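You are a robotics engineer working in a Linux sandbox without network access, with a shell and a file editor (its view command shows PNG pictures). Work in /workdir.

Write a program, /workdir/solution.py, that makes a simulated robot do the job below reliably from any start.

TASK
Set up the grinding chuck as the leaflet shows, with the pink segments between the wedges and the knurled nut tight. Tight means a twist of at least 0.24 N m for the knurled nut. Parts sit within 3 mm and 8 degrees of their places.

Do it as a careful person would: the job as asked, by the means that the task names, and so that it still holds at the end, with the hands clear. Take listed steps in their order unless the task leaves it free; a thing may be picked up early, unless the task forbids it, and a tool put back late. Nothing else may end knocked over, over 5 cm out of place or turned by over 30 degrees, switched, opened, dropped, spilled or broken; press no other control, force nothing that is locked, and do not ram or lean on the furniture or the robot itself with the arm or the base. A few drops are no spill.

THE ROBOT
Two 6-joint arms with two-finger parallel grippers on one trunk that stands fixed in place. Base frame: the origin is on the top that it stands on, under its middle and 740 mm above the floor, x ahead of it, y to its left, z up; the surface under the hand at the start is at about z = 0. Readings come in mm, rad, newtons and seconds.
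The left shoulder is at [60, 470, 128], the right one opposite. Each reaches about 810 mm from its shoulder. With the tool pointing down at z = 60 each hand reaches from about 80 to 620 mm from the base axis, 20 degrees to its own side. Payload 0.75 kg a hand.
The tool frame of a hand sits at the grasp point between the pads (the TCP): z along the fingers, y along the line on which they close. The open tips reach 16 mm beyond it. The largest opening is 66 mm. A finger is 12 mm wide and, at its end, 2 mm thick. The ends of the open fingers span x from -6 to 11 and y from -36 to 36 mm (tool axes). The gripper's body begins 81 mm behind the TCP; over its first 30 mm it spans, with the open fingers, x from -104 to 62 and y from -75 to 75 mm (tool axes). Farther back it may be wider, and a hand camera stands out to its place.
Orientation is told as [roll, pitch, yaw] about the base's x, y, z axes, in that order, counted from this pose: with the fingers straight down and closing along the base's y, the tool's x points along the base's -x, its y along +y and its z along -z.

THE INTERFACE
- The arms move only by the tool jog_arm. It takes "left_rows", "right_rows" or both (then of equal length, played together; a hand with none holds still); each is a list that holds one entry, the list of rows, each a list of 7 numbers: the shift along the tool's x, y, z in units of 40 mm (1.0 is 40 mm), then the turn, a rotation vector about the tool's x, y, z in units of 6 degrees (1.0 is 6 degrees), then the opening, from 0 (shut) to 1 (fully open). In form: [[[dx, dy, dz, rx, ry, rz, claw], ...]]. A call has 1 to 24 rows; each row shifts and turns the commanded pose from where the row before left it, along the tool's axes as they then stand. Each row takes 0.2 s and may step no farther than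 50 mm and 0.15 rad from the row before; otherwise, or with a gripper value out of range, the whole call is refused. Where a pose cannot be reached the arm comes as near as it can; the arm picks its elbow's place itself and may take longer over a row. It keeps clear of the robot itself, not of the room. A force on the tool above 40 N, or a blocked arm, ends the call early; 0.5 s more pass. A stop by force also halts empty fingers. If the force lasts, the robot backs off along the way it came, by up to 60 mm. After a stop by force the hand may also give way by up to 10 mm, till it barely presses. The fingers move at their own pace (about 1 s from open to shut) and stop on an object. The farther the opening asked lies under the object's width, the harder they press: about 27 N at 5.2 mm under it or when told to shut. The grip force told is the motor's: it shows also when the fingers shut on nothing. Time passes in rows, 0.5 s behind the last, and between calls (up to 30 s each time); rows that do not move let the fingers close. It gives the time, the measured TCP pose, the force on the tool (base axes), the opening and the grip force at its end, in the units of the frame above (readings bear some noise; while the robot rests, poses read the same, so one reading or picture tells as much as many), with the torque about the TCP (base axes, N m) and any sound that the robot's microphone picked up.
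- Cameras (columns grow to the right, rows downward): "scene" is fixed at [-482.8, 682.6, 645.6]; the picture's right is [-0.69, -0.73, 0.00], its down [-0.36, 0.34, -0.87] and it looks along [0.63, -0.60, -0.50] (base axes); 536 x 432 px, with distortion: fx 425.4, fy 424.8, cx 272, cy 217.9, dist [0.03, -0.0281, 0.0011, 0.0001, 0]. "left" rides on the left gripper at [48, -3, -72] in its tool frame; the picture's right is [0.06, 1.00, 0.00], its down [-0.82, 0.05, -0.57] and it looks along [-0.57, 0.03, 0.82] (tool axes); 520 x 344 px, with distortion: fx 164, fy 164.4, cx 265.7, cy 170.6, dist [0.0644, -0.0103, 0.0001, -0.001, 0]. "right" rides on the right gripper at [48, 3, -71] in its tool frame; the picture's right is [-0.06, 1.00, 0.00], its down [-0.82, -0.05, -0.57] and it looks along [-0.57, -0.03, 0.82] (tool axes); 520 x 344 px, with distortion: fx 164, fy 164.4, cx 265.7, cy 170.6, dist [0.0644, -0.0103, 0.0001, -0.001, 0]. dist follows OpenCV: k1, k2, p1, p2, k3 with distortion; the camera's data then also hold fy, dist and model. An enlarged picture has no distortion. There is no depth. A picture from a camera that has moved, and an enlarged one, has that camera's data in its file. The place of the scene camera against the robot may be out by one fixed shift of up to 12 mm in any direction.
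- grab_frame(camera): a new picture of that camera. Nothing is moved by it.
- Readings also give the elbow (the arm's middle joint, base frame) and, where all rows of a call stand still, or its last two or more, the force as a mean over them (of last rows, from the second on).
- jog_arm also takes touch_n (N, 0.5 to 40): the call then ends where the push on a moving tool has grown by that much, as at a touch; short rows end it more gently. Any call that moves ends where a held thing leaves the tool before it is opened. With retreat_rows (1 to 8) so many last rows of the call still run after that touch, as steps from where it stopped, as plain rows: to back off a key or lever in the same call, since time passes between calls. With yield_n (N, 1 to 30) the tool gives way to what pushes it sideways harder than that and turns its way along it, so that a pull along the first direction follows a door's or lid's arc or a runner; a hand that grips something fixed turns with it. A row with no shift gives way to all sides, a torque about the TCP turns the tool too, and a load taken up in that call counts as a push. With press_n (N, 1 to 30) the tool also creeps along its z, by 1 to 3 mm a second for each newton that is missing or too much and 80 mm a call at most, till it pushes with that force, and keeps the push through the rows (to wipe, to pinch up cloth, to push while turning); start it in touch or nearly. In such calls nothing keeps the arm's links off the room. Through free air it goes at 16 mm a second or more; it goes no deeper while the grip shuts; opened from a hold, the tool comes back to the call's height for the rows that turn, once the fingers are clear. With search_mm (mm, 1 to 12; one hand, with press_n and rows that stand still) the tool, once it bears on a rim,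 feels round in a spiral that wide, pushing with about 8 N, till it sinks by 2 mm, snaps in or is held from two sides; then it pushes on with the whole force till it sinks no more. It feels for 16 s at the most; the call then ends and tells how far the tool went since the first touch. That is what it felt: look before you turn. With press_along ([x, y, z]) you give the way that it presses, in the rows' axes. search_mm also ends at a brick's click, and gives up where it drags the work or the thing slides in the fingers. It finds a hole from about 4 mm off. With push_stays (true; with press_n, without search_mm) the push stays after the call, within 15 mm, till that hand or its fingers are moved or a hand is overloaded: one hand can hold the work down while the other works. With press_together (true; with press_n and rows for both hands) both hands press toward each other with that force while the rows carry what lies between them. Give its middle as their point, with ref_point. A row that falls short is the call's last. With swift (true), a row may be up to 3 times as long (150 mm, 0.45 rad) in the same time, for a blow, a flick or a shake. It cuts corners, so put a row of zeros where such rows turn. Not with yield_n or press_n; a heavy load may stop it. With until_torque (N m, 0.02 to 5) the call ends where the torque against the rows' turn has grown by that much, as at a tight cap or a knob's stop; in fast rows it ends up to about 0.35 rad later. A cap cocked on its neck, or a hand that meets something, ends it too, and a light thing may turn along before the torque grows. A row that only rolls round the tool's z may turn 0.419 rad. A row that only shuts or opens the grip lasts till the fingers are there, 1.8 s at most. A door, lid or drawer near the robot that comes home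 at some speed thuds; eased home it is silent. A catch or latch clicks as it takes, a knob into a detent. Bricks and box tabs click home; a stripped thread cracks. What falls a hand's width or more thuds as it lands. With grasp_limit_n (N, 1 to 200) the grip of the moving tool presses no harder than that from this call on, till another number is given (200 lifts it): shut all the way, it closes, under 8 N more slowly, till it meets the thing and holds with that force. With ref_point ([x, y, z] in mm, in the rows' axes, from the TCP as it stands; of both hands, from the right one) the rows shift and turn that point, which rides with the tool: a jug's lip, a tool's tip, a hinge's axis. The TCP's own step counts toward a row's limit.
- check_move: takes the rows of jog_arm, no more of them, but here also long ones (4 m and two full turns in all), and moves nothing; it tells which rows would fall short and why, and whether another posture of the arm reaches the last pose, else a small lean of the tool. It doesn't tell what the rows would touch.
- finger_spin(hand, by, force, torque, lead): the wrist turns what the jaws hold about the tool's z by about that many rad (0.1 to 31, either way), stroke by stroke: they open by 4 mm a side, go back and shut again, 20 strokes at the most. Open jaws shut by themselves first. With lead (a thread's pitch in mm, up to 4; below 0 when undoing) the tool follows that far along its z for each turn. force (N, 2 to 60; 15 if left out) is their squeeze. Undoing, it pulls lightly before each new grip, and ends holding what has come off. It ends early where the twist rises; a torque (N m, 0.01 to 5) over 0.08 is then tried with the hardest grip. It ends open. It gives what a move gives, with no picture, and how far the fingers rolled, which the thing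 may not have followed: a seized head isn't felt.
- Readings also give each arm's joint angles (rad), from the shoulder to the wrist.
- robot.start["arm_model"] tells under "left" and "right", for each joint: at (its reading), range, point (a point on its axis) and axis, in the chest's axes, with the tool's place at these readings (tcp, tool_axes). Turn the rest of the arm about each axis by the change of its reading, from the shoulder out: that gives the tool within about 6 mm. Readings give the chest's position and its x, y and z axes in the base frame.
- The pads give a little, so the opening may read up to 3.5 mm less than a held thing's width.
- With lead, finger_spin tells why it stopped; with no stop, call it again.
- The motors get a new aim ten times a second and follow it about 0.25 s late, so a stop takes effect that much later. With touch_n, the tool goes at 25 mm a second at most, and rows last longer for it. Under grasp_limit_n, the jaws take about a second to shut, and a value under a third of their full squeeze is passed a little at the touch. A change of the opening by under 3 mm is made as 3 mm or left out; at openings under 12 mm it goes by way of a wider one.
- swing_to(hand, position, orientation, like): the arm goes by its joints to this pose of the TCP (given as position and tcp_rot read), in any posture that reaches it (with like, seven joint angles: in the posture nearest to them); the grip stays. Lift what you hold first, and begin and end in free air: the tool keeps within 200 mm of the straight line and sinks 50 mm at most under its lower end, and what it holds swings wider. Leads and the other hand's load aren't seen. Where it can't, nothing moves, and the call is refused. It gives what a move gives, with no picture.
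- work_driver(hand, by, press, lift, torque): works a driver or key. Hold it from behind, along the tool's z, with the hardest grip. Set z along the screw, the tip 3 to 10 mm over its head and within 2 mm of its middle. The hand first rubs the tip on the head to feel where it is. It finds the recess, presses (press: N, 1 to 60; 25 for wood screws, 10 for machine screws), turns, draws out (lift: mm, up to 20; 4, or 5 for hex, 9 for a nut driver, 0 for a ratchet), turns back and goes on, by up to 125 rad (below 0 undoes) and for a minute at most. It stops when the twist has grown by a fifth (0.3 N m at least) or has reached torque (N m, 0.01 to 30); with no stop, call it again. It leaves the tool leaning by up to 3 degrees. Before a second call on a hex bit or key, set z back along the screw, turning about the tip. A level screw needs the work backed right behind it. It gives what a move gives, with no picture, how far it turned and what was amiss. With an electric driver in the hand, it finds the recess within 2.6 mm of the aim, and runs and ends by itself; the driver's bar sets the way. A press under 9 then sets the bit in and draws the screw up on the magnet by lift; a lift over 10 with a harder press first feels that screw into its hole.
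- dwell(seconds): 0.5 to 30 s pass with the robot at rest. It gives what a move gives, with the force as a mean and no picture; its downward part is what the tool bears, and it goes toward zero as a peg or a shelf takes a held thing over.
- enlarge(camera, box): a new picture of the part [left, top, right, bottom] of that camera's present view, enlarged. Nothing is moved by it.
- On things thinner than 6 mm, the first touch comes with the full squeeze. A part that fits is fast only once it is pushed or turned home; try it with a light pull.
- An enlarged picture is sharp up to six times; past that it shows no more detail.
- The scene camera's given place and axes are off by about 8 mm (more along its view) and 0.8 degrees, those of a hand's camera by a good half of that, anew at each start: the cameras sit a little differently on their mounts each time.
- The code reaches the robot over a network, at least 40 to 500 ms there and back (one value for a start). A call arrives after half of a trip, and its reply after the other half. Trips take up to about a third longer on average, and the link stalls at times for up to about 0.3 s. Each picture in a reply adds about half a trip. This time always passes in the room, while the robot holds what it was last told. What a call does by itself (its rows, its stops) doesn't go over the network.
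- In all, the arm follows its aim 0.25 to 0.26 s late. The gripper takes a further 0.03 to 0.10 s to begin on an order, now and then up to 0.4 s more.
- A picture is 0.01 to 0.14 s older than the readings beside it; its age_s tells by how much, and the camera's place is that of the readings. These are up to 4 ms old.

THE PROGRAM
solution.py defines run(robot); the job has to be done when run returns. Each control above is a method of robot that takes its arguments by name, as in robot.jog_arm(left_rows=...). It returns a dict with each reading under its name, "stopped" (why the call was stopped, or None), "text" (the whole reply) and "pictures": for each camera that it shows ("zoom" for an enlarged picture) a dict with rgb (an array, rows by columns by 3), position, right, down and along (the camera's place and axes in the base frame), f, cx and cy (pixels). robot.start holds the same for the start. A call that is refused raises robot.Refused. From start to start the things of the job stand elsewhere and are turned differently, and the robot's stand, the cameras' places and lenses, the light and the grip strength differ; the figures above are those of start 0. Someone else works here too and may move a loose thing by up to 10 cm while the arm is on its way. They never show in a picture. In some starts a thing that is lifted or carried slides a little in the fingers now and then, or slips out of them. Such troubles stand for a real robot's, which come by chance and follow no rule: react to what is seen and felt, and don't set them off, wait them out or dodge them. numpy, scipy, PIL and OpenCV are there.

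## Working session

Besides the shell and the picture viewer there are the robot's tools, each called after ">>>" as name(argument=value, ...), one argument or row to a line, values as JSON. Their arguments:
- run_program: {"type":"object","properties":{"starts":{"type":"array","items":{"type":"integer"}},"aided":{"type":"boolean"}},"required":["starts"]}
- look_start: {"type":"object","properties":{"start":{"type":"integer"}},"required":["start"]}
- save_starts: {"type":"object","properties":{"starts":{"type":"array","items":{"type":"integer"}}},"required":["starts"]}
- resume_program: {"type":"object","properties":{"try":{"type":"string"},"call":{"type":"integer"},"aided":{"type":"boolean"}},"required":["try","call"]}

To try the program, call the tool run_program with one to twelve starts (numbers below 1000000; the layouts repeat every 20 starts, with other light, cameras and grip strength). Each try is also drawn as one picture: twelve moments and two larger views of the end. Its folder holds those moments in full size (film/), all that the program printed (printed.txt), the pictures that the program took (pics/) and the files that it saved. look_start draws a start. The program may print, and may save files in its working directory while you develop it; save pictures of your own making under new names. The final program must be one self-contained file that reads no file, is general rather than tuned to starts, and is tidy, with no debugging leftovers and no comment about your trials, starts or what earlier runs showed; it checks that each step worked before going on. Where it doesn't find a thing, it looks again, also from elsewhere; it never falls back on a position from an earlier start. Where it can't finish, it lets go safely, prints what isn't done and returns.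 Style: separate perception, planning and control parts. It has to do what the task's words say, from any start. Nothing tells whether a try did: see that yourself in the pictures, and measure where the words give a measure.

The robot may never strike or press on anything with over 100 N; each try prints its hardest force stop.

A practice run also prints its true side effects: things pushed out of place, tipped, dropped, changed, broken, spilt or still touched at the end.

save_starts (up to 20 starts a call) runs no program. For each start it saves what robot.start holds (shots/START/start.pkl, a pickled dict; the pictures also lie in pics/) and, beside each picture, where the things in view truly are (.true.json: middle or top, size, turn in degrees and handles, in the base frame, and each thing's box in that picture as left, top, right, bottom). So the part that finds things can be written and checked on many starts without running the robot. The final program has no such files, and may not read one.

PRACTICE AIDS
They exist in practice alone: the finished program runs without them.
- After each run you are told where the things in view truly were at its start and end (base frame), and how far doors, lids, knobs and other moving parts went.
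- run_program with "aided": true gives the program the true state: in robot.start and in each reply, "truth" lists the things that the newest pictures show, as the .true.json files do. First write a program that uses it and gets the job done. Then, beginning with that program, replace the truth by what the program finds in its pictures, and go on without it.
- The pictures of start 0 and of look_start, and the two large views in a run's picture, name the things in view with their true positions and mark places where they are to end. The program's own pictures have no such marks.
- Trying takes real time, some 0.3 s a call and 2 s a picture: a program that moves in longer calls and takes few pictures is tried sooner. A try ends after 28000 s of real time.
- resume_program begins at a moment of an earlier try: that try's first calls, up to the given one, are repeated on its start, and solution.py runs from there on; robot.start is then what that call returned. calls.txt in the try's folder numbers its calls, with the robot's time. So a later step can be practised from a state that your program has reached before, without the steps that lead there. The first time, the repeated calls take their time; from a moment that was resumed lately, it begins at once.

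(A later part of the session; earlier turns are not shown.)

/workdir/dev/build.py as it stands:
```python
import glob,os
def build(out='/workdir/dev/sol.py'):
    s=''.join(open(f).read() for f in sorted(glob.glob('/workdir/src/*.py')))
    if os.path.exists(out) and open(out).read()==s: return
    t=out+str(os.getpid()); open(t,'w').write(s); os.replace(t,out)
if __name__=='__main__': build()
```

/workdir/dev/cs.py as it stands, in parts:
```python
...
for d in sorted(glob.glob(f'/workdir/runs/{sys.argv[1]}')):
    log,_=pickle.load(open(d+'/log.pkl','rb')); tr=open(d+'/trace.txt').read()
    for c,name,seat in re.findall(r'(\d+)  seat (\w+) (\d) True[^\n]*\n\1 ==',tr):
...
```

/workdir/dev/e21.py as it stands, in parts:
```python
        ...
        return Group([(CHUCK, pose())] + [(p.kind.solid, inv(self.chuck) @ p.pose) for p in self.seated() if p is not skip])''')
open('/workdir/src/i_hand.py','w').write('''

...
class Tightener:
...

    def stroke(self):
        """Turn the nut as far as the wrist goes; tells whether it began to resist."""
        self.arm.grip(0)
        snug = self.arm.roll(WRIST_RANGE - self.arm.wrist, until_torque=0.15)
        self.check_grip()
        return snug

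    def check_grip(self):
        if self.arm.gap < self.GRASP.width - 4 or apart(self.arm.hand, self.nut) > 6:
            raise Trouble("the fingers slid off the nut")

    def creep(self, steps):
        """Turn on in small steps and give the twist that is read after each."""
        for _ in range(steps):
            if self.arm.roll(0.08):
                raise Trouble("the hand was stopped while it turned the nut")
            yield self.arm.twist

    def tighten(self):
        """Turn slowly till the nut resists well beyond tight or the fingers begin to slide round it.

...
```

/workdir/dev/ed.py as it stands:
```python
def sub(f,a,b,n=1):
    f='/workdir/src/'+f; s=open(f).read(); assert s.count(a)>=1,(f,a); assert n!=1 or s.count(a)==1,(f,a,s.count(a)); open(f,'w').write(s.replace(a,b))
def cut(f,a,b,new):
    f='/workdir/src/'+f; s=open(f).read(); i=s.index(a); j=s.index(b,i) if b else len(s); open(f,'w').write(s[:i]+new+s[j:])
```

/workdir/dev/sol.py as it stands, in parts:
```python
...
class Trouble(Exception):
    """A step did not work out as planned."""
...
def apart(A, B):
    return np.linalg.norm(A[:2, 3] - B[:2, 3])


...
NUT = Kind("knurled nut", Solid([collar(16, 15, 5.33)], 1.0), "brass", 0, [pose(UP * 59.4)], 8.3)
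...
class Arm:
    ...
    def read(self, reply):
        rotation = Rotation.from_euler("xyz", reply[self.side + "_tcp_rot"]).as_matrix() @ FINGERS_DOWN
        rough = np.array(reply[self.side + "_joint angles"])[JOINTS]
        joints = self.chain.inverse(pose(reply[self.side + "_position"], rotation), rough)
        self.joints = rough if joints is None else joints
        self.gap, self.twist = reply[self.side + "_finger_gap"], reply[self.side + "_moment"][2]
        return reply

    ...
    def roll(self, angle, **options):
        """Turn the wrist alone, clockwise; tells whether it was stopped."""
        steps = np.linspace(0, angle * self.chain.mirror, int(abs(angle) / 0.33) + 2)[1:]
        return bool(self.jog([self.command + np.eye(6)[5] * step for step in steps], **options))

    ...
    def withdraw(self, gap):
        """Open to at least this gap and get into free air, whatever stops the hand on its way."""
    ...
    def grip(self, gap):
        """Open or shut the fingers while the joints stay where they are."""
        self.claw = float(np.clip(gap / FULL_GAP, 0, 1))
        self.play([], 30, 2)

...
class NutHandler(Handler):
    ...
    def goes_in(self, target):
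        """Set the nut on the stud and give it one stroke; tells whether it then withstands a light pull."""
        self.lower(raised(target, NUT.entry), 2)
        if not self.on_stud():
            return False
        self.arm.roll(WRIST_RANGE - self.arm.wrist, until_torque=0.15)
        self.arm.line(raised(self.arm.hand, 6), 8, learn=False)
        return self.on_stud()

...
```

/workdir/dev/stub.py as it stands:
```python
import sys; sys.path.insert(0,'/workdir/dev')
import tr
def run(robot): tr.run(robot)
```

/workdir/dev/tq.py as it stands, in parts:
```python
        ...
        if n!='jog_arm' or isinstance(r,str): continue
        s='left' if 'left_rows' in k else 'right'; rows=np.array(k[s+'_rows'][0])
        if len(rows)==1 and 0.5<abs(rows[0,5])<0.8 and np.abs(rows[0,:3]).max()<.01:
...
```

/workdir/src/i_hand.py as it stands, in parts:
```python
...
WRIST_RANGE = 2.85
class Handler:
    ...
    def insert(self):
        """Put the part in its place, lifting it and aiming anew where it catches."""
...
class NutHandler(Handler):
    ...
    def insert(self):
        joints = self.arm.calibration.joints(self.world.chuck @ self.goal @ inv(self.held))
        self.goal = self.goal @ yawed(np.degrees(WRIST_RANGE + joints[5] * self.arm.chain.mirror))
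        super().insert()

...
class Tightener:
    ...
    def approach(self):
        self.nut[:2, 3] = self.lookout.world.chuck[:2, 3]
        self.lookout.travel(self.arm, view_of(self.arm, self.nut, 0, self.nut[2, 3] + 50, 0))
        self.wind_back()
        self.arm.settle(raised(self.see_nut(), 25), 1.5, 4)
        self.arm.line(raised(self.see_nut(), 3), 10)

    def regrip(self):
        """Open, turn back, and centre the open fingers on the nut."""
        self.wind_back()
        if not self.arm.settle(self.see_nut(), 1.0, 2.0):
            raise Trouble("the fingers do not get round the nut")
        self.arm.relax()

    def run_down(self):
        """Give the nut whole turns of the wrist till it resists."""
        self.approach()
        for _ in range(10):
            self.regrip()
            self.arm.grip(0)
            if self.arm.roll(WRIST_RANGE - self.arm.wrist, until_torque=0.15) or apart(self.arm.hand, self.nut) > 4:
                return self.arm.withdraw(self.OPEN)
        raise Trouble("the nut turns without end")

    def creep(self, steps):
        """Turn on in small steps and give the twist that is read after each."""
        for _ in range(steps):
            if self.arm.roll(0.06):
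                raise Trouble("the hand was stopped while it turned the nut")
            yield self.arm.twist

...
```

>>> run_program(
  starts=[200,201,202,203,204,205,206,207,208,209],
)

```text
start 200: the program ran to its end; ended at 925 s after 698 calls; force stops 0; side effects: none; picture: runs/035_start200/film.png
truly, at the start (base frame, mm): steel wedge middle [3.0, -108.0, 11.0], turned 8.0 degrees; grinding segment middle [169.0, 212.0, 32.0], turned -5.0 degrees; steel wedge middle [0.0, -244.0, 11.0], turned 33.0 degrees; grinding segment middle [171.0, 145.0, 32.0], turned 30.0 degrees; steel wedge middle [62.0, -207.0, 11.0], turned 2.0 degrees; grinding segment middle [14.0, 334.0, 32.0], turned -24.0 degrees; steel wedge middle [138.0, -119.0, 11.0], turned -20.0 degrees; grinding segment middle [75.0, 155.0, 32.0], turned 63.0 degrees; steel wedge middle [12.0, -163.0, 11.0], turned 6.0 degrees; grinding segment middle [6.0, 172.0, 32.0], turned -8.0 degrees; steel wedge middle [52.0, -283.0, 11.0], turned -43.0 degrees; grinding segment middle [75.0, 259.0, 32.0], turned 155.0 degrees; star clamp middle [279.0, 314.0, 8.0], turned -19.0 degrees; thick washer middle [210.0, -120.0, 4.0], turned 77.0 degrees; knurled nut middle [201.0, -247.0, 8.0], turned -118.0 degrees
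truly, at the end (base frame, mm): steel wedge middle [217.0, 30.0, 25.0], turned 30.0 degrees; grinding segment middle [195.0, -52.0, 46.0], turned -60.0 degrees; steel wedge middle [165.0, 60.0, 25.0], turned 89.0 degrees; grinding segment middle [134.0, 52.0, 46.0], turned 120.0 degrees; steel wedge middle [165.0, -59.0, 25.0], turned -90.0 degrees; grinding segment middle [225.0, 1.0, 46.0], turned 0.0 degrees; steel wedge middle [217.0, -30.0, 25.0], turned -30.0 degrees; grinding segment middle [194.0, 52.0, 46.0], turned 60.0 degrees; steel wedge middle [113.0, 30.0, 25.0], turned 150.0 degrees; grinding segment middle [135.0, -50.0, 46.0], turned -120.0 degrees; steel wedge middle [113.0, -30.0, 25.0], turned -150.0 degrees; grinding segment middle [105.0, 0.0, 46.0], turned -179.0 degrees; star clamp middle [164.0, 1.0, 44.0], turned -89.0 degrees; knurled nut middle [165.0, 0.0, 67.0], turned -7.0 degrees; leaflet middle [375.0, -31.0, 133.0], turned -92.0 degrees; punch case middle [25.0, -695.0, 9.0], turned -2.0 degrees

start 201: the program ran to its end; ended at 1124 s after 708 calls; force stops 0; side effects: none; picture: runs/035_start201/film.png
truly, at the start (base frame, mm): steel wedge middle [25.0, -90.0, 11.0], turned 26.0 degrees; grinding segment middle [160.0, 134.0, 32.0], turned 19.0 degrees; steel wedge middle [187.0, -215.0, 11.0], turned -12.0 degrees; grinding segment middle [45.0, 116.0, 32.0], turned 2.0 degrees; steel wedge middle [45.0, -332.0, 11.0], turned 36.0 degrees; grinding segment middle [33.0, 320.0, 32.0], turned -68.0 degrees; steel wedge middle [192.0, -164.0, 11.0], turned 142.0 degrees; grinding segment middle [105.0, 179.0, 32.0], turned -23.0 degrees; steel wedge middle [196.0, -271.0, 11.0], turned 13.0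 degrees; grinding segment middle [43.0, 262.0, 32.0], turned 115.0 degrees; steel wedge middle [204.0, -338.0, 11.0], turned 19.0 degrees; grinding segment middle [110.0, 344.0, 32.0], turned -117.0 degrees; star clamp middle [247.0, 347.0, 8.0], turned -14.0 degrees; thick washer middle [256.0, -141.0, 4.0], turned 59.0 degrees; knurled nut middle [292.0, -280.0, 8.0], turned -110.0 degrees
truly, at the end (base frame, mm): steel wedge middle [217.0, 30.0, 25.0], turned 30.0 degrees; grinding segment middle [194.0, 51.0, 46.0], turned 60.0 degrees; steel wedge middle [165.0, 60.0, 25.0], turned 90.0 degrees; grinding segment middle [135.0, 52.0, 46.0], turned 120.0 degrees; steel wedge middle [217.0, -30.0, 25.0], turned -30.0 degrees; grinding segment middle [194.0, -53.0, 46.0], turned -60.0 degrees; steel wedge middle [113.0, 30.0, 25.0], turned 150.0 degrees; grinding segment middle [135.0, -53.0, 46.0], turned -120.0 degrees; steel wedge middle [165.0, -60.0, 25.0], turned -90.0 degrees; grinding segment middle [105.0, -1.0, 46.0], turned 180.0 degrees; steel wedge middle [113.0, -30.0, 25.0], turned -150.0 degrees; grinding segment middle [225.0, 0.0, 46.0], turned 0.0 degrees; star clamp middle [165.0, 0.0, 44.0], turned -90.0 degrees; knurled nut middle [165.0, 0.0, 67.0], turned -17.0 degrees; chuck body middle [165.0, 0.0, 34.0], turned -90.0 degrees; leaflet middle [392.0, 1.0, 133.0], turned -91.0 degrees

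start 202: the program ran to its end; ended at 898 s after 724 calls; force stops 0; side effects: none; picture: runs/035_start202/film.png
truly, at the start (base frame, mm): steel wedge middle [31.0, -162.0, 11.0], turned -7.0 degrees; grinding segment middle [27.0, 138.0, 32.0], turned 28.0 degrees; steel wedge middle [82.0, -206.0, 11.0], turned -16.0 degrees; grinding segment middle [23.0, 206.0, 32.0], turned -9.0 degrees; steel wedge middle [86.0, -261.0, 11.0], turned 3.0 degrees; grinding segment middle [48.0, 339.0, 32.0], turned -15.0 degrees; steel wedge middle [203.0, -129.0, 11.0], turned -22.0 degrees; grinding segment middle [215.0, 147.0, 32.0], turned -35.0 degrees; grinding segment middle [161.0, 191.0, 32.0], turned -20.0 degrees; steel wedge middle [112.0, -318.0, 11.0], turned -27.0 degrees; grinding segment middle [139.0, 259.0, 32.0], turned -82.0 degrees; star clamp middle [257.0, 308.0, 8.0], turned 161.0 degrees; thick washer middle [139.0, -129.0, 4.0], turned -36.0 degrees; knurled nut middle [213.0, -241.0, 8.0], turned -69.0 degrees
truly, at the end (base frame, mm): steel wedge middle [113.0, 30.0, 25.0], turned 150.0 degrees; grinding segment middle [195.0, -52.0, 46.0], turned -60.0 degrees; steel wedge middle [165.0, -60.0, 25.0], turned -90.0 degrees; grinding segment middle [136.0, 50.0, 46.0], turned 120.0 degrees; steel wedge middle [113.0, -30.0, 25.0], turned -149.0 degrees; grinding segment middle [225.0, 0.0, 46.0], turned 1.0 degrees; steel wedge middle [217.0, -30.0, 25.0], turned -29.0 degrees; grinding segment middle [136.0, -52.0, 46.0], turned -120.0 degrees; steel wedge middle [165.0, 60.0, 25.0], turned 90.0 degrees; grinding segment middle [194.0, 53.0, 46.0], turned 60.0 degrees; steel wedge middle [216.0, 30.0, 25.0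], turned 30.0 degrees; grinding segment middle [105.0, 0.0, 46.0], turned 180.0 degrees; star clamp middle [166.0, 0.0, 44.0], turned 91.0 degrees; knurled nut middle [165.0, 0.0, 67.0], turned 30.0 degrees; leaflet middle [376.0, -49.0, 133.0], turned -87.0 degrees; punch case middle [25.0, -695.0, 9.0], turned -2.0 degrees
Trying again: the hand would meet the robot at the pink segment.

start 203: the program ran to its end; ended at 956 s after 716 calls; force stops 0; side effects: none; picture: runs/035_start203/film.png
truly, at the start (base frame, mm): steel wedge middle [55.0, -144.0, 11.0], turned -160.0 degrees; grinding segment middle [170.0, 174.0, 32.0], turned 32.0 degrees; steel wedge middle [75.0, -236.0, 11.0], turned 115.0 degrees; grinding segment middle [9.0, 208.0, 32.0], turned 23.0 degrees; grinding segment middle [134.0, 349.0, 32.0], turned -32.0 degrees; steel wedge middle [139.0, -169.0, 11.0], turned 35.0 degrees; grinding segment middle [18.0, 104.0, 32.0], turned -41.0 degrees; steel wedge middle [198.0, -276.0, 11.0], turned -1.0 degrees; grinding segment middle [104.0, 181.0, 32.0], turned -8.0 degrees; steel wedge middle [200.0, -325.0, 11.0], turned 2.0 degrees; grinding segment middle [-11.0, 282.0, 32.0], turned -20.0 degrees; star clamp middle [309.0, 345.0, 8.0], turned 99.0 degrees; thick washer middle [-12.0, -88.0, 4.0], turned 11.0 degrees; knurled nut middle [222.0, -189.0, 8.0], turned -87.0 degrees; leaflet middle [372.0, 2.0, 133.0], turned -90.0 degrees
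truly, at the end (base frame, mm): steel wedge middle [113.0, -30.0, 25.0], turned -149.0 degrees; grinding segment middle [135.0, 52.0, 46.0], turned 120.0 degrees; steel wedge middle [113.0, 30.0, 25.0], turned 150.0 degrees; grinding segment middle [195.0, 52.0, 46.0], turned 60.0 degrees; steel wedge middle [164.0, -60.0, 25.0], turned -90.0 degrees; grinding segment middle [224.0, 0.0, 46.0], turned 0.0 degrees; steel wedge middle [216.0, 30.0, 25.0], turned 29.0 degrees; grinding segment middle [105.0, 0.0, 46.0], turned 180.0 degrees; steel wedge middle [165.0, 60.0, 25.0], turned 90.0 degrees; grinding segment middle [194.0, -51.0, 46.0], turned -60.0 degrees; steel wedge middle [217.0, -30.0, 25.0], turned -30.0 degrees; grinding segment middle [134.0, -52.0, 46.0], turned -120.0 degrees; star clamp middle [165.0, -1.0, 44.0], turned 30.0 degrees; knurled nut middle [165.0, 0.0, 67.0], turned 13.0 degrees; leaflet middle [372.0, 2.0, 133.0], turned -90.0 degrees; punch case middle [25.0, -695.0, 9.0], turned -2.0 degrees

start 204: the program ran to its end; ended at 1310 s after 824 calls; force stops 0; side effects: none; picture: runs/035_start204/film.png
truly, at the start (base frame, mm): steel wedge middle [165.0, -215.0, 11.0], turned 0.0 degrees; grinding segment middle [41.0, 147.0, 32.0], turned 115.0 degrees; steel wedge middle [63.0, -181.0, 11.0], turned -2.0 degrees; grinding segment middle [11.0, 257.0, 32.0], turned -3.0 degrees; steel wedge middle [-1.0, -192.0, 11.0], turned 35.0 degrees; grinding segment middle [67.0, 331.0, 10.0], turned 135.0 degrees; steel wedge middle [226.0, -190.0, 11.0], turned -21.0 degrees; grinding segment middle [164.0, 218.0, 32.0], turned -26.0 degrees; steel wedge middle [124.0, -231.0, 11.0], turned -20.0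 degrees; grinding segment middle [77.0, 242.0, 32.0], turned -35.0 degrees; steel wedge middle [31.0, -291.0, 11.0], turned -129.0 degrees; grinding segment middle [138.0, 305.0, 32.0], turned -9.0 degrees; star clamp middle [245.0, 376.0, 8.0], turned -103.0 degrees; thick washer middle [133.0, 143.0, 4.0], turned 27.0 degrees; knurled nut middle [226.0, -276.0, 8.0], turned -2.0 degrees
truly, at the end (base frame, mm): steel wedge middle [115.0, 15.0, 25.0], turned 149.0 degrees; grinding segment middle [106.0, -15.0, 46.0], turned 179.0 degrees; steel wedge middle [165.0, -76.0, 25.0], turned -91.0 degrees; grinding segment middle [136.0, -68.0, 46.0], turned -120.0 degrees; steel wedge middle [167.0, 44.0, 25.0], turned 90.0 degrees; grinding segment middle [226.0, -17.0, 46.0], turned -1.0 degrees; steel wedge middle [218.0, -47.0, 25.0], turned -31.0 degrees; grinding segment middle [197.0, 35.0, 46.0], turned 59.0 degrees; steel wedge middle [218.0, 13.0, 25.0], turned 29.0 degrees; grinding segment middle [195.0, -69.0, 46.0], turned -61.0 degrees; steel wedge middle [114.0, -45.0, 25.0], turned -151.0 degrees; grinding segment middle [137.0, 37.0, 46.0], turned 119.0 degrees; star clamp middle [167.0, -16.0, 44.0], turned -151.0 degrees; knurled nut middle [166.0, -16.0, 67.0], turned 3.0 degrees; leaflet middle [363.0, -74.0, 133.0], turned -90.0 degrees; chuck body middle [166.0, -16.0, 34.0], turned -91.0 degrees
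Trying again: the right arm stopped in row 5 (right hand): the held thing left the tool.
Trying again: the nut is not where it was.

start 205: the program ran to its end; ended at 948 s after 733 calls; force stops 0; side effects: none; picture: runs/035_start205/film.png
truly, at the start (base frame, mm): steel wedge middle [39.0, -145.0, 11.0], turned -11.0 degrees; grinding segment middle [-3.0, 112.0, 32.0], turned 26.0 degrees; steel wedge middle [61.0, -210.0, 11.0], turned 19.0 degrees; grinding segment middle [167.0, 268.0, 32.0], turned 11.0 degrees; steel wedge middle [-23.0, -192.0, 11.0], turned -2.0 degrees; grinding segment middle [-3.0, 227.0, 32.0], turned -20.0 degrees; steel wedge middle [154.0, -112.0, 11.0], turned -15.0 degrees; grinding segment middle [81.0, 122.0, 32.0], turned -46.0 degrees; steel wedge middle [122.0, -222.0, 11.0], turned -14.0 degrees; grinding segment middle [76.0, 237.0, 32.0], turned -84.0 degrees; steel wedge middle [152.0, -341.0, 11.0], turned -6.0 degrees; grinding segment middle [17.0, 292.0, 32.0], turned -157.0 degrees; star clamp middle [295.0, 320.0, 8.0], turned 116.0 degrees; thick washer middle [11.0, -253.0, 4.0], turned 117.0 degrees; knurled nut middle [213.0, -241.0, 8.0], turned -71.0 degrees; leaflet middle [378.0, -114.0, 133.0], turned -87.0 degrees
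truly, at the end (base frame, mm): steel wedge middle [113.0, 30.0, 25.0], turned 149.0 degrees; grinding segment middle [195.0, -52.0, 46.0], turned -59.0 degrees; steel wedge middle [216.0, 30.0, 25.0], turned 30.0 degrees; grinding segment middle [195.0, 52.0, 46.0], turned 60.0 degrees; steel wedge middle [165.0, -60.0, 25.0], turned -90.0 degrees; grinding segment middle [135.0, 51.0, 46.0], turned 120.0 degrees; steel wedge middle [113.0, -30.0, 25.0], turned -150.0 degrees; grinding segment middle [225.0, -1.0, 46.0], turned 0.0 degrees; steel wedge middle [165.0, 60.0, 25.0], turned 89.0 degrees; grinding segment middle [135.0, -52.0, 46.0], turned -120.0 degrees; steel wedge middle [217.0, -30.0, 25.0], turned -30.0 degrees; grinding segment middle [106.0, -1.0, 46.0], turned 180.0 degrees; star clamp middle [165.0, 0.0, 44.0], turned 91.0 degrees; knurled nut middle [165.0, 0.0, 67.0], turned 24.0 degrees; leaflet middle [378.0, -114.0, 133.0], turned -87.0 degrees; punch case middle [25.0, -695.0, 9.0], turned -2.0 degrees

start 206: the program ran to its end; ended at 928 s after 702 calls; force stops 0; side effects: none; picture: runs/035_start206/film.png
truly, at the start (base frame, mm): steel wedge middle [27.0, -79.0, 11.0], turned 97.0 degrees; grinding segment middle [32.0, 132.0, 32.0], turned 20.0 degrees; steel wedge middle [6.0, -164.0, 11.0], turned 62.0 degrees; grinding segment middle [30.0, 243.0, 32.0], turned -19.0 degrees; steel wedge middle [-8.0, -291.0, 11.0], turned 32.0 degrees; grinding segment middle [2.0, 308.0, 32.0], turned 18.0 degrees; steel wedge middle [74.0, -144.0, 11.0], turned 20.0 degrees; grinding segment middle [91.0, 127.0, 32.0], turned -22.0 degrees; steel wedge middle [141.0, -231.0, 11.0], turned 121.0 degrees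; grinding segment middle [150.0, 137.0, 32.0], turned -25.0 degrees; steel wedge middle [131.0, -287.0, 11.0], turned 3.0 degrees; grinding segment middle [74.0, 201.0, 32.0], turned -4.0 degrees; star clamp middle [200.0, 263.0, 8.0], turned 72.0 degrees; thick washer middle [370.0, -266.0, 4.0], turned -14.0 degrees; knurled nut middle [243.0, -222.0, 8.0], turned -105.0 degrees; leaflet middle [391.0, 17.0, 133.0], turned -91.0 degrees
truly, at the end (base frame, mm): steel wedge middle [217.0, 30.0, 25.0], turned 30.0 degrees; grinding segment middle [195.0, -51.0, 46.0], turned -60.0 degrees; steel wedge middle [114.0, 30.0, 25.0], turned 150.0 degrees; grinding segment middle [136.0, 52.0, 46.0], turned 120.0 degrees; steel wedge middle [165.0, -60.0, 25.0], turned -90.0 degrees; grinding segment middle [225.0, 1.0, 46.0], turned 0.0 degrees; steel wedge middle [165.0, 60.0, 25.0], turned 90.0 degrees; grinding segment middle [195.0, 52.0, 46.0], turned 60.0 degrees; steel wedge middle [113.0, -29.0, 25.0], turned -150.0 degrees; grinding segment middle [107.0, 1.0, 46.0], turned -180.0 degrees; steel wedge middle [217.0, -30.0, 25.0], turned -31.0 degrees; grinding segment middle [136.0, -52.0, 46.0], turned -120.0 degrees; star clamp middle [165.0, -1.0, 44.0], turned 30.0 degrees; knurled nut middle [165.0, 0.0, 67.0], turned 8.0 degrees; leaflet middle [391.0, 17.0, 133.0], turned -91.0 degrees; punch case middle [25.0, -695.0, 9.0], turned -2.0 degrees
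Trying again: the steel wedge is not where it was.

start 207: the program ran to its end; ended at 1296 s after 794 calls; force stops 0; side effects: none; picture: runs/035_start207/film.png
truly, at the start (base frame, mm): grinding segment middle [20.0, 120.0, 32.0], turned -12.0 degrees; grinding segment middle [148.0, 140.0, 32.0], turned 1.0 degrees; steel wedge middle [48.0, -288.0, 11.0], turned -14.0 degrees; grinding segment middle [22.0, 289.0, 32.0], turned 21.0 degrees; steel wedge middle [157.0, -167.0, 11.0], turned 46.0 degrees; grinding segment middle [96.0, 131.0, 32.0], turned -16.0 degrees; steel wedge middle [89.0, -228.0, 11.0], turned -11.0 degrees; grinding segment middle [212.0, 184.0, 32.0], turned -32.0 degrees; steel wedge middle [222.0, -223.0, 11.0], turned -45.0 degrees; grinding segment middle [4.0, 226.0, 32.0], turned -10.0 degrees; star clamp middle [224.0, 327.0, 8.0], turned 45.0 degrees; thick washer middle [-9.0, -227.0, 4.0], turned 22.0 degrees; knurled nut middle [187.0, -281.0, 8.0], turned 141.0 degrees
truly, at the end (base frame, mm): steel wedge middle [217.0, 30.0, 25.0], turned 31.0 degrees; grinding segment middle [225.0, 0.0, 46.0], turned 1.0 degrees; steel wedge middle [165.0, 60.0, 25.0], turned 90.0 degrees; grinding segment middle [195.0, -52.0, 46.0], turned -60.0 degrees; steel wedge middle [217.0, -30.0, 25.0], turned -29.0 degrees; grinding segment middle [194.0, 51.0, 46.0], turned 60.0 degrees; steel wedge middle [113.0, 30.0, 25.0], turned 150.0 degrees; grinding segment middle [136.0, -52.0, 46.0], turned -120.0 degrees; steel wedge middle [113.0, -30.0, 25.0], turned -151.0 degrees; grinding segment middle [106.0, -1.0, 46.0], turned 180.0 degrees; steel wedge middle [165.0, -60.0, 25.0], turned -90.0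 degrees; grinding segment middle [135.0, 51.0, 46.0], turned 120.0 degrees; star clamp middle [165.0, -1.0, 44.0], turned -30.0 degrees; knurled nut middle [165.0, 0.0, 67.0], turned -106.0 degrees; leaflet middle [371.0, -43.0, 133.0], turned -91.0 degrees; punch case middle [25.0, -695.0, 9.0], turned -2.0 degrees
Trying again: the right arm stopped in row 8 (right hand): the held thing left the tool.
Trying again: the steel wedge is not where it was.

start 208: the program ran to its end; ended at 1106 s after 759 calls; force stops 0; side effects: none; picture: runs/035_start208/film.png
truly, at the start (base frame, mm): steel wedge middle [38.0, -181.0, 11.0], turned 157.0 degrees; grinding segment middle [-10.0, 97.0, 32.0], turned -165.0 degrees; steel wedge middle [71.0, -249.0, 11.0], turned -9.0 degrees; grinding segment middle [146.0, 113.0, 32.0], turned -4.0 degrees; steel wedge middle [190.0, -350.0, 11.0], turned -17.0 degrees; grinding segment middle [36.0, 171.0, 32.0], turned 21.0 degrees; steel wedge middle [95.0, -178.0, 11.0], turned -15.0 degrees; grinding segment middle [64.0, 95.0, 32.0], turned -36.0 degrees; steel wedge middle [236.0, -180.0, 11.0], turned -14.0 degrees; grinding segment middle [191.0, 85.0, 32.0], turned 7.0 degrees; steel wedge middle [65.0, -315.0, 11.0], turned 26.0 degrees; grinding segment middle [136.0, 233.0, 32.0], turned 0.0 degrees; star clamp middle [228.0, 302.0, 8.0], turned -95.0 degrees; thick washer middle [130.0, -338.0, 4.0], turned -64.0 degrees; knurled nut middle [185.0, -247.0, 8.0], turned -73.0 degrees; leaflet middle [372.0, -67.0, 133.0], turned -88.0 degrees
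truly, at the end (base frame, mm): steel wedge middle [113.0, -20.0, 25.0], turned 150.0 degrees; grinding segment middle [225.0, -52.0, 46.0], turned 0.0 degrees; steel wedge middle [113.0, -80.0, 25.0], turned -150.0 degrees; grinding segment middle [195.0, -103.0, 46.0], turned -60.0 degrees; steel wedge middle [165.0, -110.0, 25.0], turned -90.0 degrees; grinding segment middle [195.0, 1.0, 46.0], turned 60.0 degrees; steel wedge middle [165.0, 9.0, 25.0], turned 90.0 degrees; grinding segment middle [106.0, -51.0, 46.0], turned 180.0 degrees; steel wedge middle [216.0, -21.0, 25.0], turned 30.0 degrees; grinding segment middle [134.0, -103.0, 46.0], turned -120.0 degrees; steel wedge middle [216.0, -81.0, 25.0], turned -30.0 degrees; grinding segment middle [136.0, 1.0, 46.0], turned 120.0 degrees; star clamp middle [165.0, -51.0, 44.0], turned -150.0 degrees; knurled nut middle [165.0, -51.0, 67.0], turned 25.0 degrees; leaflet middle [372.0, -67.0, 133.0], turned -88.0 degrees; chuck body middle [165.0, -51.0, 34.0], turned -90.0 degrees

start 209: the program ran to its end; ended at 1108 s after 705 calls; force stops 0; side effects: none; picture: runs/035_start209/film.png
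truly, at the start (base frame, mm): steel wedge middle [60.0, -152.0, 11.0], turned 92.0 degrees; grinding segment middle [4.0, 124.0, 32.0], turned 27.0 degrees; steel wedge middle [22.0, -202.0, 11.0], turned 6.0 degrees; grinding segment middle [18.0, 222.0, 32.0], turned 8.0 degrees; steel wedge middle [174.0, -337.0, 11.0], turned -3.0 degrees; grinding segment middle [21.0, 325.0, 32.0], turned -1.0 degrees; steel wedge middle [138.0, -156.0, 11.0], turned -48.0 degrees; grinding segment middle [61.0, 124.0, 32.0], turned -37.0 degrees; steel wedge middle [115.0, -208.0, 11.0], turned 14.0 degrees; grinding segment middle [174.0, 120.0, 32.0], turned -3.0 degrees; steel wedge middle [178.0, -242.0, 11.0], turned -43.0 degrees; grinding segment middle [148.0, 332.0, 32.0], turned -24.0 degrees; star clamp middle [274.0, 323.0, 8.0], turned -31.0 degrees; thick washer middle [-12.0, -88.0, 4.0], turned -165.0 degrees; knurled nut middle [217.0, -132.0, 8.0], turned -125.0 degrees; leaflet middle [372.0, -10.0, 133.0], turned -92.0 degrees
truly, at the end (base frame, mm): steel wedge middle [113.0, 30.0, 25.0], turned 150.0 degrees; grinding segment middle [105.0, 0.0, 46.0], turned 180.0 degrees; steel wedge middle [113.0, -30.0, 25.0], turned -150.0 degrees; grinding segment middle [194.0, 52.0, 46.0], turned 60.0 degrees; steel wedge middle [165.0, 60.0, 25.0], turned 90.0 degrees; grinding segment middle [195.0, -52.0, 46.0], turned -60.0 degrees; steel wedge middle [217.0, -30.0, 25.0], turned -29.0 degrees; grinding segment middle [135.0, -53.0, 46.0], turned -120.0 degrees; steel wedge middle [165.0, -60.0, 25.0], turned -90.0 degrees; grinding segment middle [135.0, 52.0, 46.0], turned 120.0 degrees; steel wedge middle [217.0, 30.0, 25.0], turned 30.0 degrees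; grinding segment middle [225.0, -1.0, 46.0], turned 0.0 degrees; star clamp middle [164.0, 1.0, 44.0], turned -90.0 degrees; knurled nut middle [165.0, 0.0, 67.0], turned -22.0 degrees; leaflet middle [372.0, -10.0, 133.0], turned -92.0 degrees; chuck body middle [165.0, 0.0, 34.0], turned -90.0 degrees
```

```bash
cd /workdir; ls runs/035_start204 ; grep -n -i "stop\|left the" runs/035_start204/calls.txt | head -20; sed -n 700,712p runs/035_start204/calls.txt; ls runs/035_start204/pics | tail -5; ls runs/035_start204/pics | wc -l; cat dev/pics.py
```

```text
calls.txt
film
film.png
pics
printed.txt
solution.py
700 1120.5 s jog_arm
701 1123.4 s jog_arm
702 1123.8 s enlarge
703 1125.6 s jog_arm
704 1127.5 s jog_arm
705 1128.6 s swing_to
706 1134.6 s jog_arm
707 1136.6 s jog_arm
708 1137.0 s enlarge
709 1151.9 s jog_arm
710 1153.2 s jog_arm
711 1155.9 s jog_arm
712 1156.3 s enlarge
834_zoom.png
854_zoom.json
854_zoom.png
880_zoom.json
880_zoom.png
504
import cv2,numpy as np,pickle,sys
d,a,b=sys.argv[1],int(sys.argv[2]),int(sys.argv[3]); w=int(sys.argv[4]) if len(sys.argv)>4 else 420
log,_=pickle.load(open(f'/workdir/runs/{d}/log.pkl','rb')); ims=[]
for i in range(a,min(b+1,len(log))):
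    n,k,r=log[i]
    if n=='enlarge':
        im=cv2.resize(cv2.imdecode(r['pictures']['zoom']['rgb'],1)[...,::-1],(w,w*2//3),interpolation=cv2.INTER_AREA); cv2.putText(im,str(i),(5,20),0,.7,(0,0,255),2); ims.append(im)
c=max(1,1700//w); ims=ims[:c*3]; ims+=[ims[0]*0]*(-len(ims)%c)
cv2.imwrite('/workdir/v/a.png',np.vstack([np.hstack(ims[i:i+c]) for i in range(0,len(ims),c)]))
```

View /workdir/runs/035_start204/film.png

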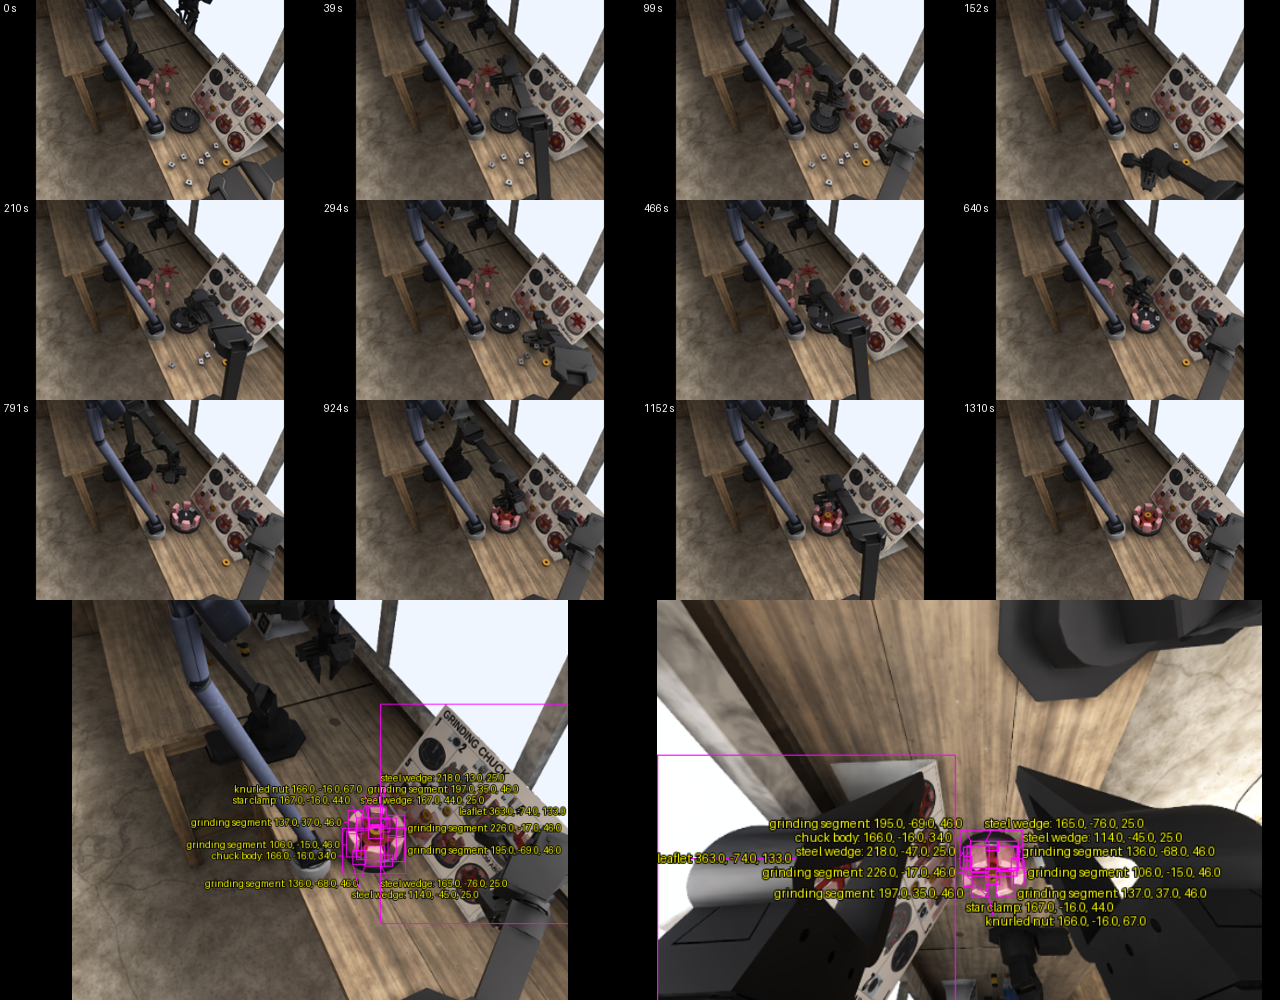

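```bash
cd /workdir; rm -rf runs/035_start20[0-35-9]/pics; cp dev/stub.py solution.py; sed -n 660,703p runs/035_start204/calls.txt | tr '\n' ';'
```

```text
660 1029.9 s enlarge;661 1031.6 s jog_arm;662 1033.0 s jog_arm;663 1034.5 s jog_arm;664 1035.8 s jog_arm;665 1037.6 s jog_arm;666 1042.2 s jog_arm;667 1043.8 s jog_arm;668 1048.3 s jog_arm;669 1048.7 s enlarge;670 1050.4 s jog_arm;671 1051.8 s jog_arm;672 1053.3 s jog_arm;673 1054.6 s jog_arm;674 1056.4 s jog_arm;675 1060.9 s jog_arm;676 1062.4 s jog_arm;677 1066.8 s jog_arm;678 1067.3 s enlarge;679 1068.8 s jog_arm;680 1070.5 s jog_arm;681 1075.0 s jog_arm;682 1076.5 s jog_arm;683 1081.1 s jog_arm;684 1081.5 s enlarge;685 1083.1 s jog_arm;686 1084.4 s jog_arm;687 1086.1 s jog_arm;688 1090.6 s jog_arm;689 1092.3 s jog_arm;690 1096.8 s jog_arm;691 1097.3 s enlarge;692 1098.7 s jog_arm;693 1100.4 s jog_arm;694 1106.5 s jog_arm;695 1108.3 s jog_arm;696 1110.8 s jog_arm;697 1111.9 s swing_to;698 1117.7 s jog_arm;699 1119.3 s jog_arm;700 1120.5 s jog_arm;701 1123.4 s jog_arm;702 1123.8 s enlarge;703 1125.6 s jog_arm;
```

>>> run_program(
  starts=[204],
  aided=true,
)

```text
start 204: the program ran to its end; ended at 1261 s after 797 calls; force stops 0; side effects: none; picture: runs/036_start204/film.png
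truly, at the start (base frame, mm): steel wedge middle [165.0, -215.0, 11.0], turned 0.0 degrees; grinding segment middle [41.0, 147.0, 32.0], turned 115.0 degrees; steel wedge middle [63.0, -181.0, 11.0], turned -2.0 degrees; grinding segment middle [11.0, 257.0, 32.0], turned -3.0 degrees; steel wedge middle [-1.0, -192.0, 11.0], turned 35.0 degrees; grinding segment middle [67.0, 331.0, 10.0], turned 135.0 degrees; steel wedge middle [226.0, -190.0, 11.0], turned -21.0 degrees; grinding segment middle [164.0, 218.0, 32.0], turned -26.0 degrees; steel wedge middle [124.0, -231.0, 11.0], turned -20.0 degrees; grinding segment middle [77.0, 242.0, 32.0], turned -35.0 degrees; steel wedge middle [31.0, -291.0, 11.0], turned -129.0 degrees; grinding segment middle [138.0, 305.0, 32.0], turned -9.0 degrees; star clamp middle [245.0, 376.0, 8.0], turned -103.0 degrees; thick washer middle [133.0, 143.0, 4.0], turned 27.0 degrees; knurled nut middle [226.0, -276.0, 8.0], turned -2.0 degrees
truly, at the end (base frame, mm): steel wedge middle [217.0, -30.0, 25.0], turned -30.0 degrees; grinding segment middle [105.0, 0.0, 46.0], turned -180.0 degrees; steel wedge middle [217.0, 30.0, 25.0], turned 30.0 degrees; grinding segment middle [136.0, -52.0, 46.0], turned -120.0 degrees; steel wedge middle [113.0, 30.0, 25.0], turned 150.0 degrees; grinding segment middle [224.0, 0.0, 46.0], turned 1.0 degrees; steel wedge middle [165.0, -59.0, 25.0], turned -90.0 degrees; grinding segment middle [194.0, 53.0, 46.0], turned 60.0 degrees; steel wedge middle [165.0, 60.0, 25.0], turned 90.0 degrees; grinding segment middle [194.0, -50.0, 46.0], turned -59.0 degrees; steel wedge middle [113.0, -30.0, 25.0], turned -150.0 degrees; grinding segment middle [135.0, 51.0, 46.0], turned 120.0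 degrees; star clamp middle [165.0, 1.0, 44.0], turned -150.0 degrees; knurled nut middle [165.0, 0.0, 67.0], turned 13.0 degrees; leaflet middle [363.0, -74.0, 133.0], turned -90.0 degrees; chuck body middle [165.0, 0.0, 34.0], turned -90.0 degrees
Trying again: the right arm stopped in row 7 (right hand): the held thing left the tool.
```

```bash
cd /workdir; cat > solution.py <<'EOF'
def run(robot):
    print(robot.start['text'][:900])
    r=robot.grab_frame(camera='scene')
    print([(t['name'],t['centre'],t['yaw']) for t in r['truth'] if 'chuck' in t['name'] or 'nut' in t['name']])
EOF
```

```text
(no output)
```

>>> resume_program(
  try="035_start204",
  call=694,
  aided=true,
)

```text
start 204: the program ran to its end; ended at 1107 s after 1 calls; force stops 0; side effects: none; picture: runs/037_start204/film.png
truly, at the start (base frame, mm): steel wedge middle [165.0, -215.0, 11.0], turned 0.0 degrees; grinding segment middle [41.0, 147.0, 32.0], turned 115.0 degrees; steel wedge middle [63.0, -181.0, 11.0], turned -2.0 degrees; grinding segment middle [11.0, 257.0, 32.0], turned -3.0 degrees; steel wedge middle [-1.0, -192.0, 11.0], turned 35.0 degrees; grinding segment middle [67.0, 331.0, 10.0], turned 135.0 degrees; steel wedge middle [226.0, -190.0, 11.0], turned -21.0 degrees; grinding segment middle [164.0, 218.0, 32.0], turned -26.0 degrees; steel wedge middle [124.0, -231.0, 11.0], turned -20.0 degrees; grinding segment middle [77.0, 242.0, 32.0], turned -35.0 degrees; steel wedge middle [31.0, -291.0, 11.0], turned -129.0 degrees; grinding segment middle [138.0, 305.0, 32.0], turned -9.0 degrees; star clamp middle [245.0, 376.0, 8.0], turned -103.0 degrees; thick washer middle [133.0, 143.0, 4.0], turned 27.0 degrees; knurled nut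 middle [226.0, -276.0, 8.0], turned -2.0 degrees
truly, at the end (base frame, mm): steel wedge middle [115.0, 15.0, 25.0], turned 149.0 degrees; grinding segment middle [106.0, -15.0, 46.0], turned 179.0 degrees; steel wedge middle [166.0, -76.0, 25.0], turned -90.0 degrees; grinding segment middle [136.0, -68.0, 46.0], turned -120.0 degrees; steel wedge middle [167.0, 44.0, 25.0], turned 90.0 degrees; grinding segment middle [226.0, -16.0, 46.0], turned -1.0 degrees; steel wedge middle [218.0, -47.0, 25.0], turned -30.0 degrees; grinding segment middle [197.0, 36.0, 46.0], turned 59.0 degrees; steel wedge middle [218.0, 14.0, 25.0], turned 29.0 degrees; grinding segment middle [196.0, -69.0, 46.0], turned -60.0 degrees; steel wedge middle [114.0, -45.0, 25.0], turned -151.0 degrees; grinding segment middle [137.0, 37.0, 46.0], turned 119.0 degrees; star clamp middle [167.0, -16.0, 44.0], turned -151.0 degrees; knurled nut middle [166.0, -16.0, 67.0], turned 16.0 degrees; chuck body middle [166.0, -16.0, 34.0], turned -91.0 degrees; leaflet middle [363.0, -74.0, 133.0], turned -90.0 degrees
time_s: 1106.5
left_position: [198.9, 371.1, 251.5]
left_tcp_rot: [-0.002, -0.011, -1.483]
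left_contact_force: [0.2, 0.6, 0.6]
left_moment: [0.0, 0.02, -0.06]
left_finger_gap: 32.9
left_grasp_force: 0.0
left_joint angles: [0.609, -0.625, 0.0, 2.044, 0.009, 1.717, -0.873]
left_elbow: [-44.1, 542.9, 405.8]
right_position: [153.6, 13.4, 79.0]
right_tcp_rot: [0.007, 0.058, -1.447]
right_contact_force: [1.2, 3.7, 1.7]
right_moment: [-0.33, -0.06, 0.01]
right_finger_gap: 0.0
right_grasp_force: 17.0
right_joint angles: [1.374, 0.489, 0.0, 1.374, 0.012, 1.22, 2.817]
right_elbow: [98.0, -280.1, 364.9]
right joints allow a turn about the tool's z of: [0.175, -5.76]
chest position: [0.1, -0.0, 128.0]
chest axes: [[1.0, 0.0, 0.0], [0.0, 1.0, 0.0], [0.0, 0.0, 1.0]]
stopped in row 18 (right hand): the held thing left the tool; the commanded pose is now the measured one
[('knurled nut', [166.0, -16.0, 67.0], 16.0), ('chuck body', [166.0, -16.0, 34.0], -91.0)]
```

```bash
cd /workdir; sed -n '/== run_down/,$p' runs/036_start204/trace.txt | cut -c1-170; cat > dev/rd.py <<'EOF'
"""run-down strokes: rd.py batch..."""
import sys,glob,pickle,re,numpy as np
for b in sys.argv[1:]:
  for d in sorted(glob.glob(f'/workdir/runs/{b}_*')):
    try: log,_=pickle.load(open(d+'/log.pkl','rb'))
    except Exception: continue
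    out=[]
    for i,(n,k,r) in enumerate(log):
        if n=='jog_arm' and 'until_torque' in k and not isinstance(r,str):
            s='left' if 'left_rows' in k else 'right'; p=log[i-1][2]
            if isinstance(p,str) or s+'_position' not in p: continue
            mv=np.linalg.norm(np.subtract(r[s+'_position'],p[s+'_position'])[:2])
            out.append(f"{r[s+'_moment'][2]:.2f}/{mv:.1f}"+(f"[{'T' if 'torque' in r['stopped'] else 'LEFT'} {r[s+'_joint angles'][6]-p[s+'_joint angles'][6]:.1f}]" if r['stopped'] else '')); g=r[s+'_grasp_force']
    t=open(d+'/trace.txt').read().split('\n')
    if out: print(d.split('/')[-1],g,*out,'|',*[l.split()[3] for l in t if ' regrip' in l],'|',[l.split()[2] for l in t if ' tighten ' in l and '==' not in l])
EOF
cd dev; python3 rd.py 024 025 026 027 028 029 030 031 032 036 | cut -c1-260
```

```text
693 == run_down t 1080
707  regrip 0.84 6.19 hand z -0.2
713  regrip 0.83 4.93 hand z 1.1
721  regrip 0.83 3.56 hand z 0.5
728  regrip 0.82 2.4 hand z 0.6
734  regrip 0.82 0.72 hand z 2.1
736  STOP stopped in row 15 (right hand): the torque grew by the amount asked; the co [-0.4, -2.6, 0.7] [162.6  -0.8  76.1]
751  regrip 0.81 -0.13 hand z -0.5
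771  tighten 0.307 -1.72 4.2 24.7
775  regrip 0.81 -0.3 hand z 1.1
789  tighten 0.315 -2.08 5.1 25.6
794  inspect 0.5 [163.9  -0.7   0.    0.1  -0.1  -0.3]
794  seat segment 2 True 0.63 187 [-2.1 -0.2  0.2  0.2  0.6 -0.7]
794  seat segment 3 True 0.66 193 [ 0.2  0.4  0.1  0.1 -0.1 -0.2]
794  seat segment 4 True 0.8 99 [-0.1  0.6  0.   0.2 -0.2 -0.3]
794  seat segment 5 True 0.74 148 [-1.  -0.5 -0.3 -0.3 -0.2  0.2]
794  seat segment 1 True 0.71 231 [-0.1  0.6  0.5  0.2  0.   0.4]
794  seat segment 0 True 0.68 183 [-0.7 -0.7  1.1  0.  -0.3  0.4]
797 end t 1261 cpu 46
024_start148 28.2 0.01/0.2 0.03/0.5 0.13/0.4 0.13/0.3 -0.24/0.2[T 4.0] | 6.16 4.49 2.99 1.98 0.35 -0.22 | ['0.381']
024_start150 26.0 0.07/0.4 0.01/0.1 0.08/0.4 0.09/0.3 0.28/0.6 -0.20/1.7[T 0.1] | 5.98 4.45 3.39 2.04 0.38 -0.43 -0.42 -0.51 -0.53 -0.41 | ['0.266', '0.298', '0.257', '0.293']
024_start153 32.8 0.05/1.0 0.02/0.7 0.01/0.1 0.07/0.2 -0.16/1.5[T 3.9] | 6.98 4.62 3.4 1.93 0.63 -0.06 | ['0.371']
024_start155 25.0 0.02/0.2 0.06/0.3 0.08/0.3 0.02/0.1 -0.24/1.4[T 4.3] | 6.41 4.71 3.46 2.16 0.74 -0.1 | ['0.366']
024_start156 20.4 -0.03/0.4 0.02/0.5 0.01/0.8 0.03/0.8 -0.23/3.1[T 4.2] | 6.33 4.8 3.35 2.17 1.0 -0.13 -0.28 -0.27 -0.16 | ['0.252', '0.259', '0.285', '0.326']
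024_start157 32.1 0.07/0.3 0.08/0.2 0.03/0.4 0.07/0.1 -0.30/0.4[T 4.1] | 6.19 4.58 3.24 1.94 0.53 -0.17 | ['0.413']
024_start158 23.8 0.06/0.1 0.04/0.1 0.02/0.6 0.03/0.1 -0.26/1.4[T 4.4] | 6.24 4.74 3.56 2.16 0.63 -0.17 | ['0.363']
024_start159 33.0 0.03/0.2 0.08/0.6 0.00/0.2 0.02/0.5 -0.21/2.5[T 4.1] | 6.23 4.87 3.5 2.28 0.82 -0.12 | ['0.366']
024_start161 32.7 0.00/0.5 0.05/0.2 0.02/0.2 0.02/0.2 -0.32/1.3[T 4.2] | 6.41 4.8 3.54 2.14 1.01 0.03 | ['0.35']
024_start61 20.4 0.04/0.2 0.02/0.1 0.01/0.6 0.05/0.4 -0.07/5.6[T 4.3] | 6.04 4.28 2.91 1.81 0.53 -0.38 -0.25 -0.44 -0.61 | ['0.252', '0.266', '0.228', '0.374']
026_start1 33.2 0.06/0.1 0.01/0.3 0.00/0.4 0.05/0.5 -0.29/0.6[T 4.2] | 6.1 4.62 3.25 1.9 0.72 0.02 | ['0.383']
027_start25 32.6 0.11/0.1 0.08/0.8 0.05/0.1 0.05/0.3 -0.26/0.4[T 4.0] | 5.93 4.66 3.27 2.06 0.57 -0.3 | ['0.367']
027_start27 32.5 0.03/0.6 -0.02/1.0 -0.01/0.5 0.09/0.7 -0.25/0.9[T 4.2] | 6.13 4.7 3.28 1.91 0.74 0.18 | ['0.374']
027_start29 21.0 0.05/0.3 0.00/0.4 0.05/0.8 0.07/0.0 -0.23/0.5[T 4.5] | 5.89 4.35 2.98 1.55 0.39 -0.77 | ['0.353']
027_start30 33.3 0.03/0.3 0.06/0.4 0.00/1.3 0.03/0.4 -0.18/0.1[T 4.0] | 6.22 4.33 3.08 1.82 0.5 -0.54 | ['0.373']
028_start38 32.8 0.05/0.4 0.01/0.3 0.09/0.7 0.09/0.4 -0.27/0.5[T 4.2] | 6.19 4.83 3.33 2.01 0.86 -0.06 | ['0.368']
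032_start40 26.3 0.06/0.6 0.09/0.2 0.07/0.2 0.03/0.1 -0.34/0.4[T 4.3] | 6.55 4.92 3.44 2.35 0.69 0.08 -0.05 -0.27 -0.24 | ['0.277', '0.298', '0.31', '0.353']
032_start42 33.1 0.04/0.5 0.04/0.2 0.03/0.0 0.09/0.6 -0.23/0.5[T 4.2] | 6.18 4.72 3.27 1.72 0.37 0.2 | ['0.412']
032_start48 29.2 0.05/0.2 0.03/0.2 0.05/0.3 0.10/0.4 -0.21/1.0[T 4.2] | 6.2 4.62 3.16 1.76 0.43 -0.24 | ['0.383']
032_start56 22.1 0.06/0.1 0.06/0.2 0.05/0.7 0.02/0.6 -0.20/1.2[T 4.2] | 6.37 4.85 3.52 2.24 0.74 0.0 | ['0.396']
036_start204 25.1 0.05/0.2 0.06/0.2 0.01/0.8 0.00/0.3 -0.19/0.8[T 4.2] | 6.19 4.93 3.56 2.4 0.72 -0.13 -0.3 | ['0.307', '0.315']
```

```bash
cd /workdir/dev; cat > /tmp/e3.py <<'EOF'
import sys; sys.path.insert(0,'/workdir/dev')
from ed import *
cut('i_hand.py','    def run_down(self):','    def creep(','''    def stroke(self):
        """Turn the nut as far as the wrist goes; tells whether it resisted.

        Near its seat this is done step by step, since fingers that slide on round a stopped nut lose it.
        """
        arm, steps = self.arm, 18 if self.nut[2, 3] < NUT.seats[0][2, 3] + 1.5 else 1
        angle = (WRIST_RANGE - arm.wrist) / steps
        return any(arm.roll(angle, until_torque=0.15) or arm.twist > 0.2 or apart(arm.hand, self.nut) > 4 for _ in range(steps))

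    def run_down(self):
        """Give the nut whole turns of the wrist till it resists."""
        self.approach()
        for _ in range(10):
            self.regrip()
            self.arm.grip(0)
            if self.stroke():
                return self.arm.withdraw(self.OPEN)
        raise Trouble("the nut turns without end")

''')
EOF
python3 /tmp/e3.py; python3 build.py; cd ..; cp dev/stub.py solution.py; rm -rf runs/03*/pics; (cd dev; OMP_NUM_THREADS=1 timeout 1500 python3 -u u6.py $(seq 0 19) > /tmp/u6.txt 2>&1 &)
```

```text
(no output)
```

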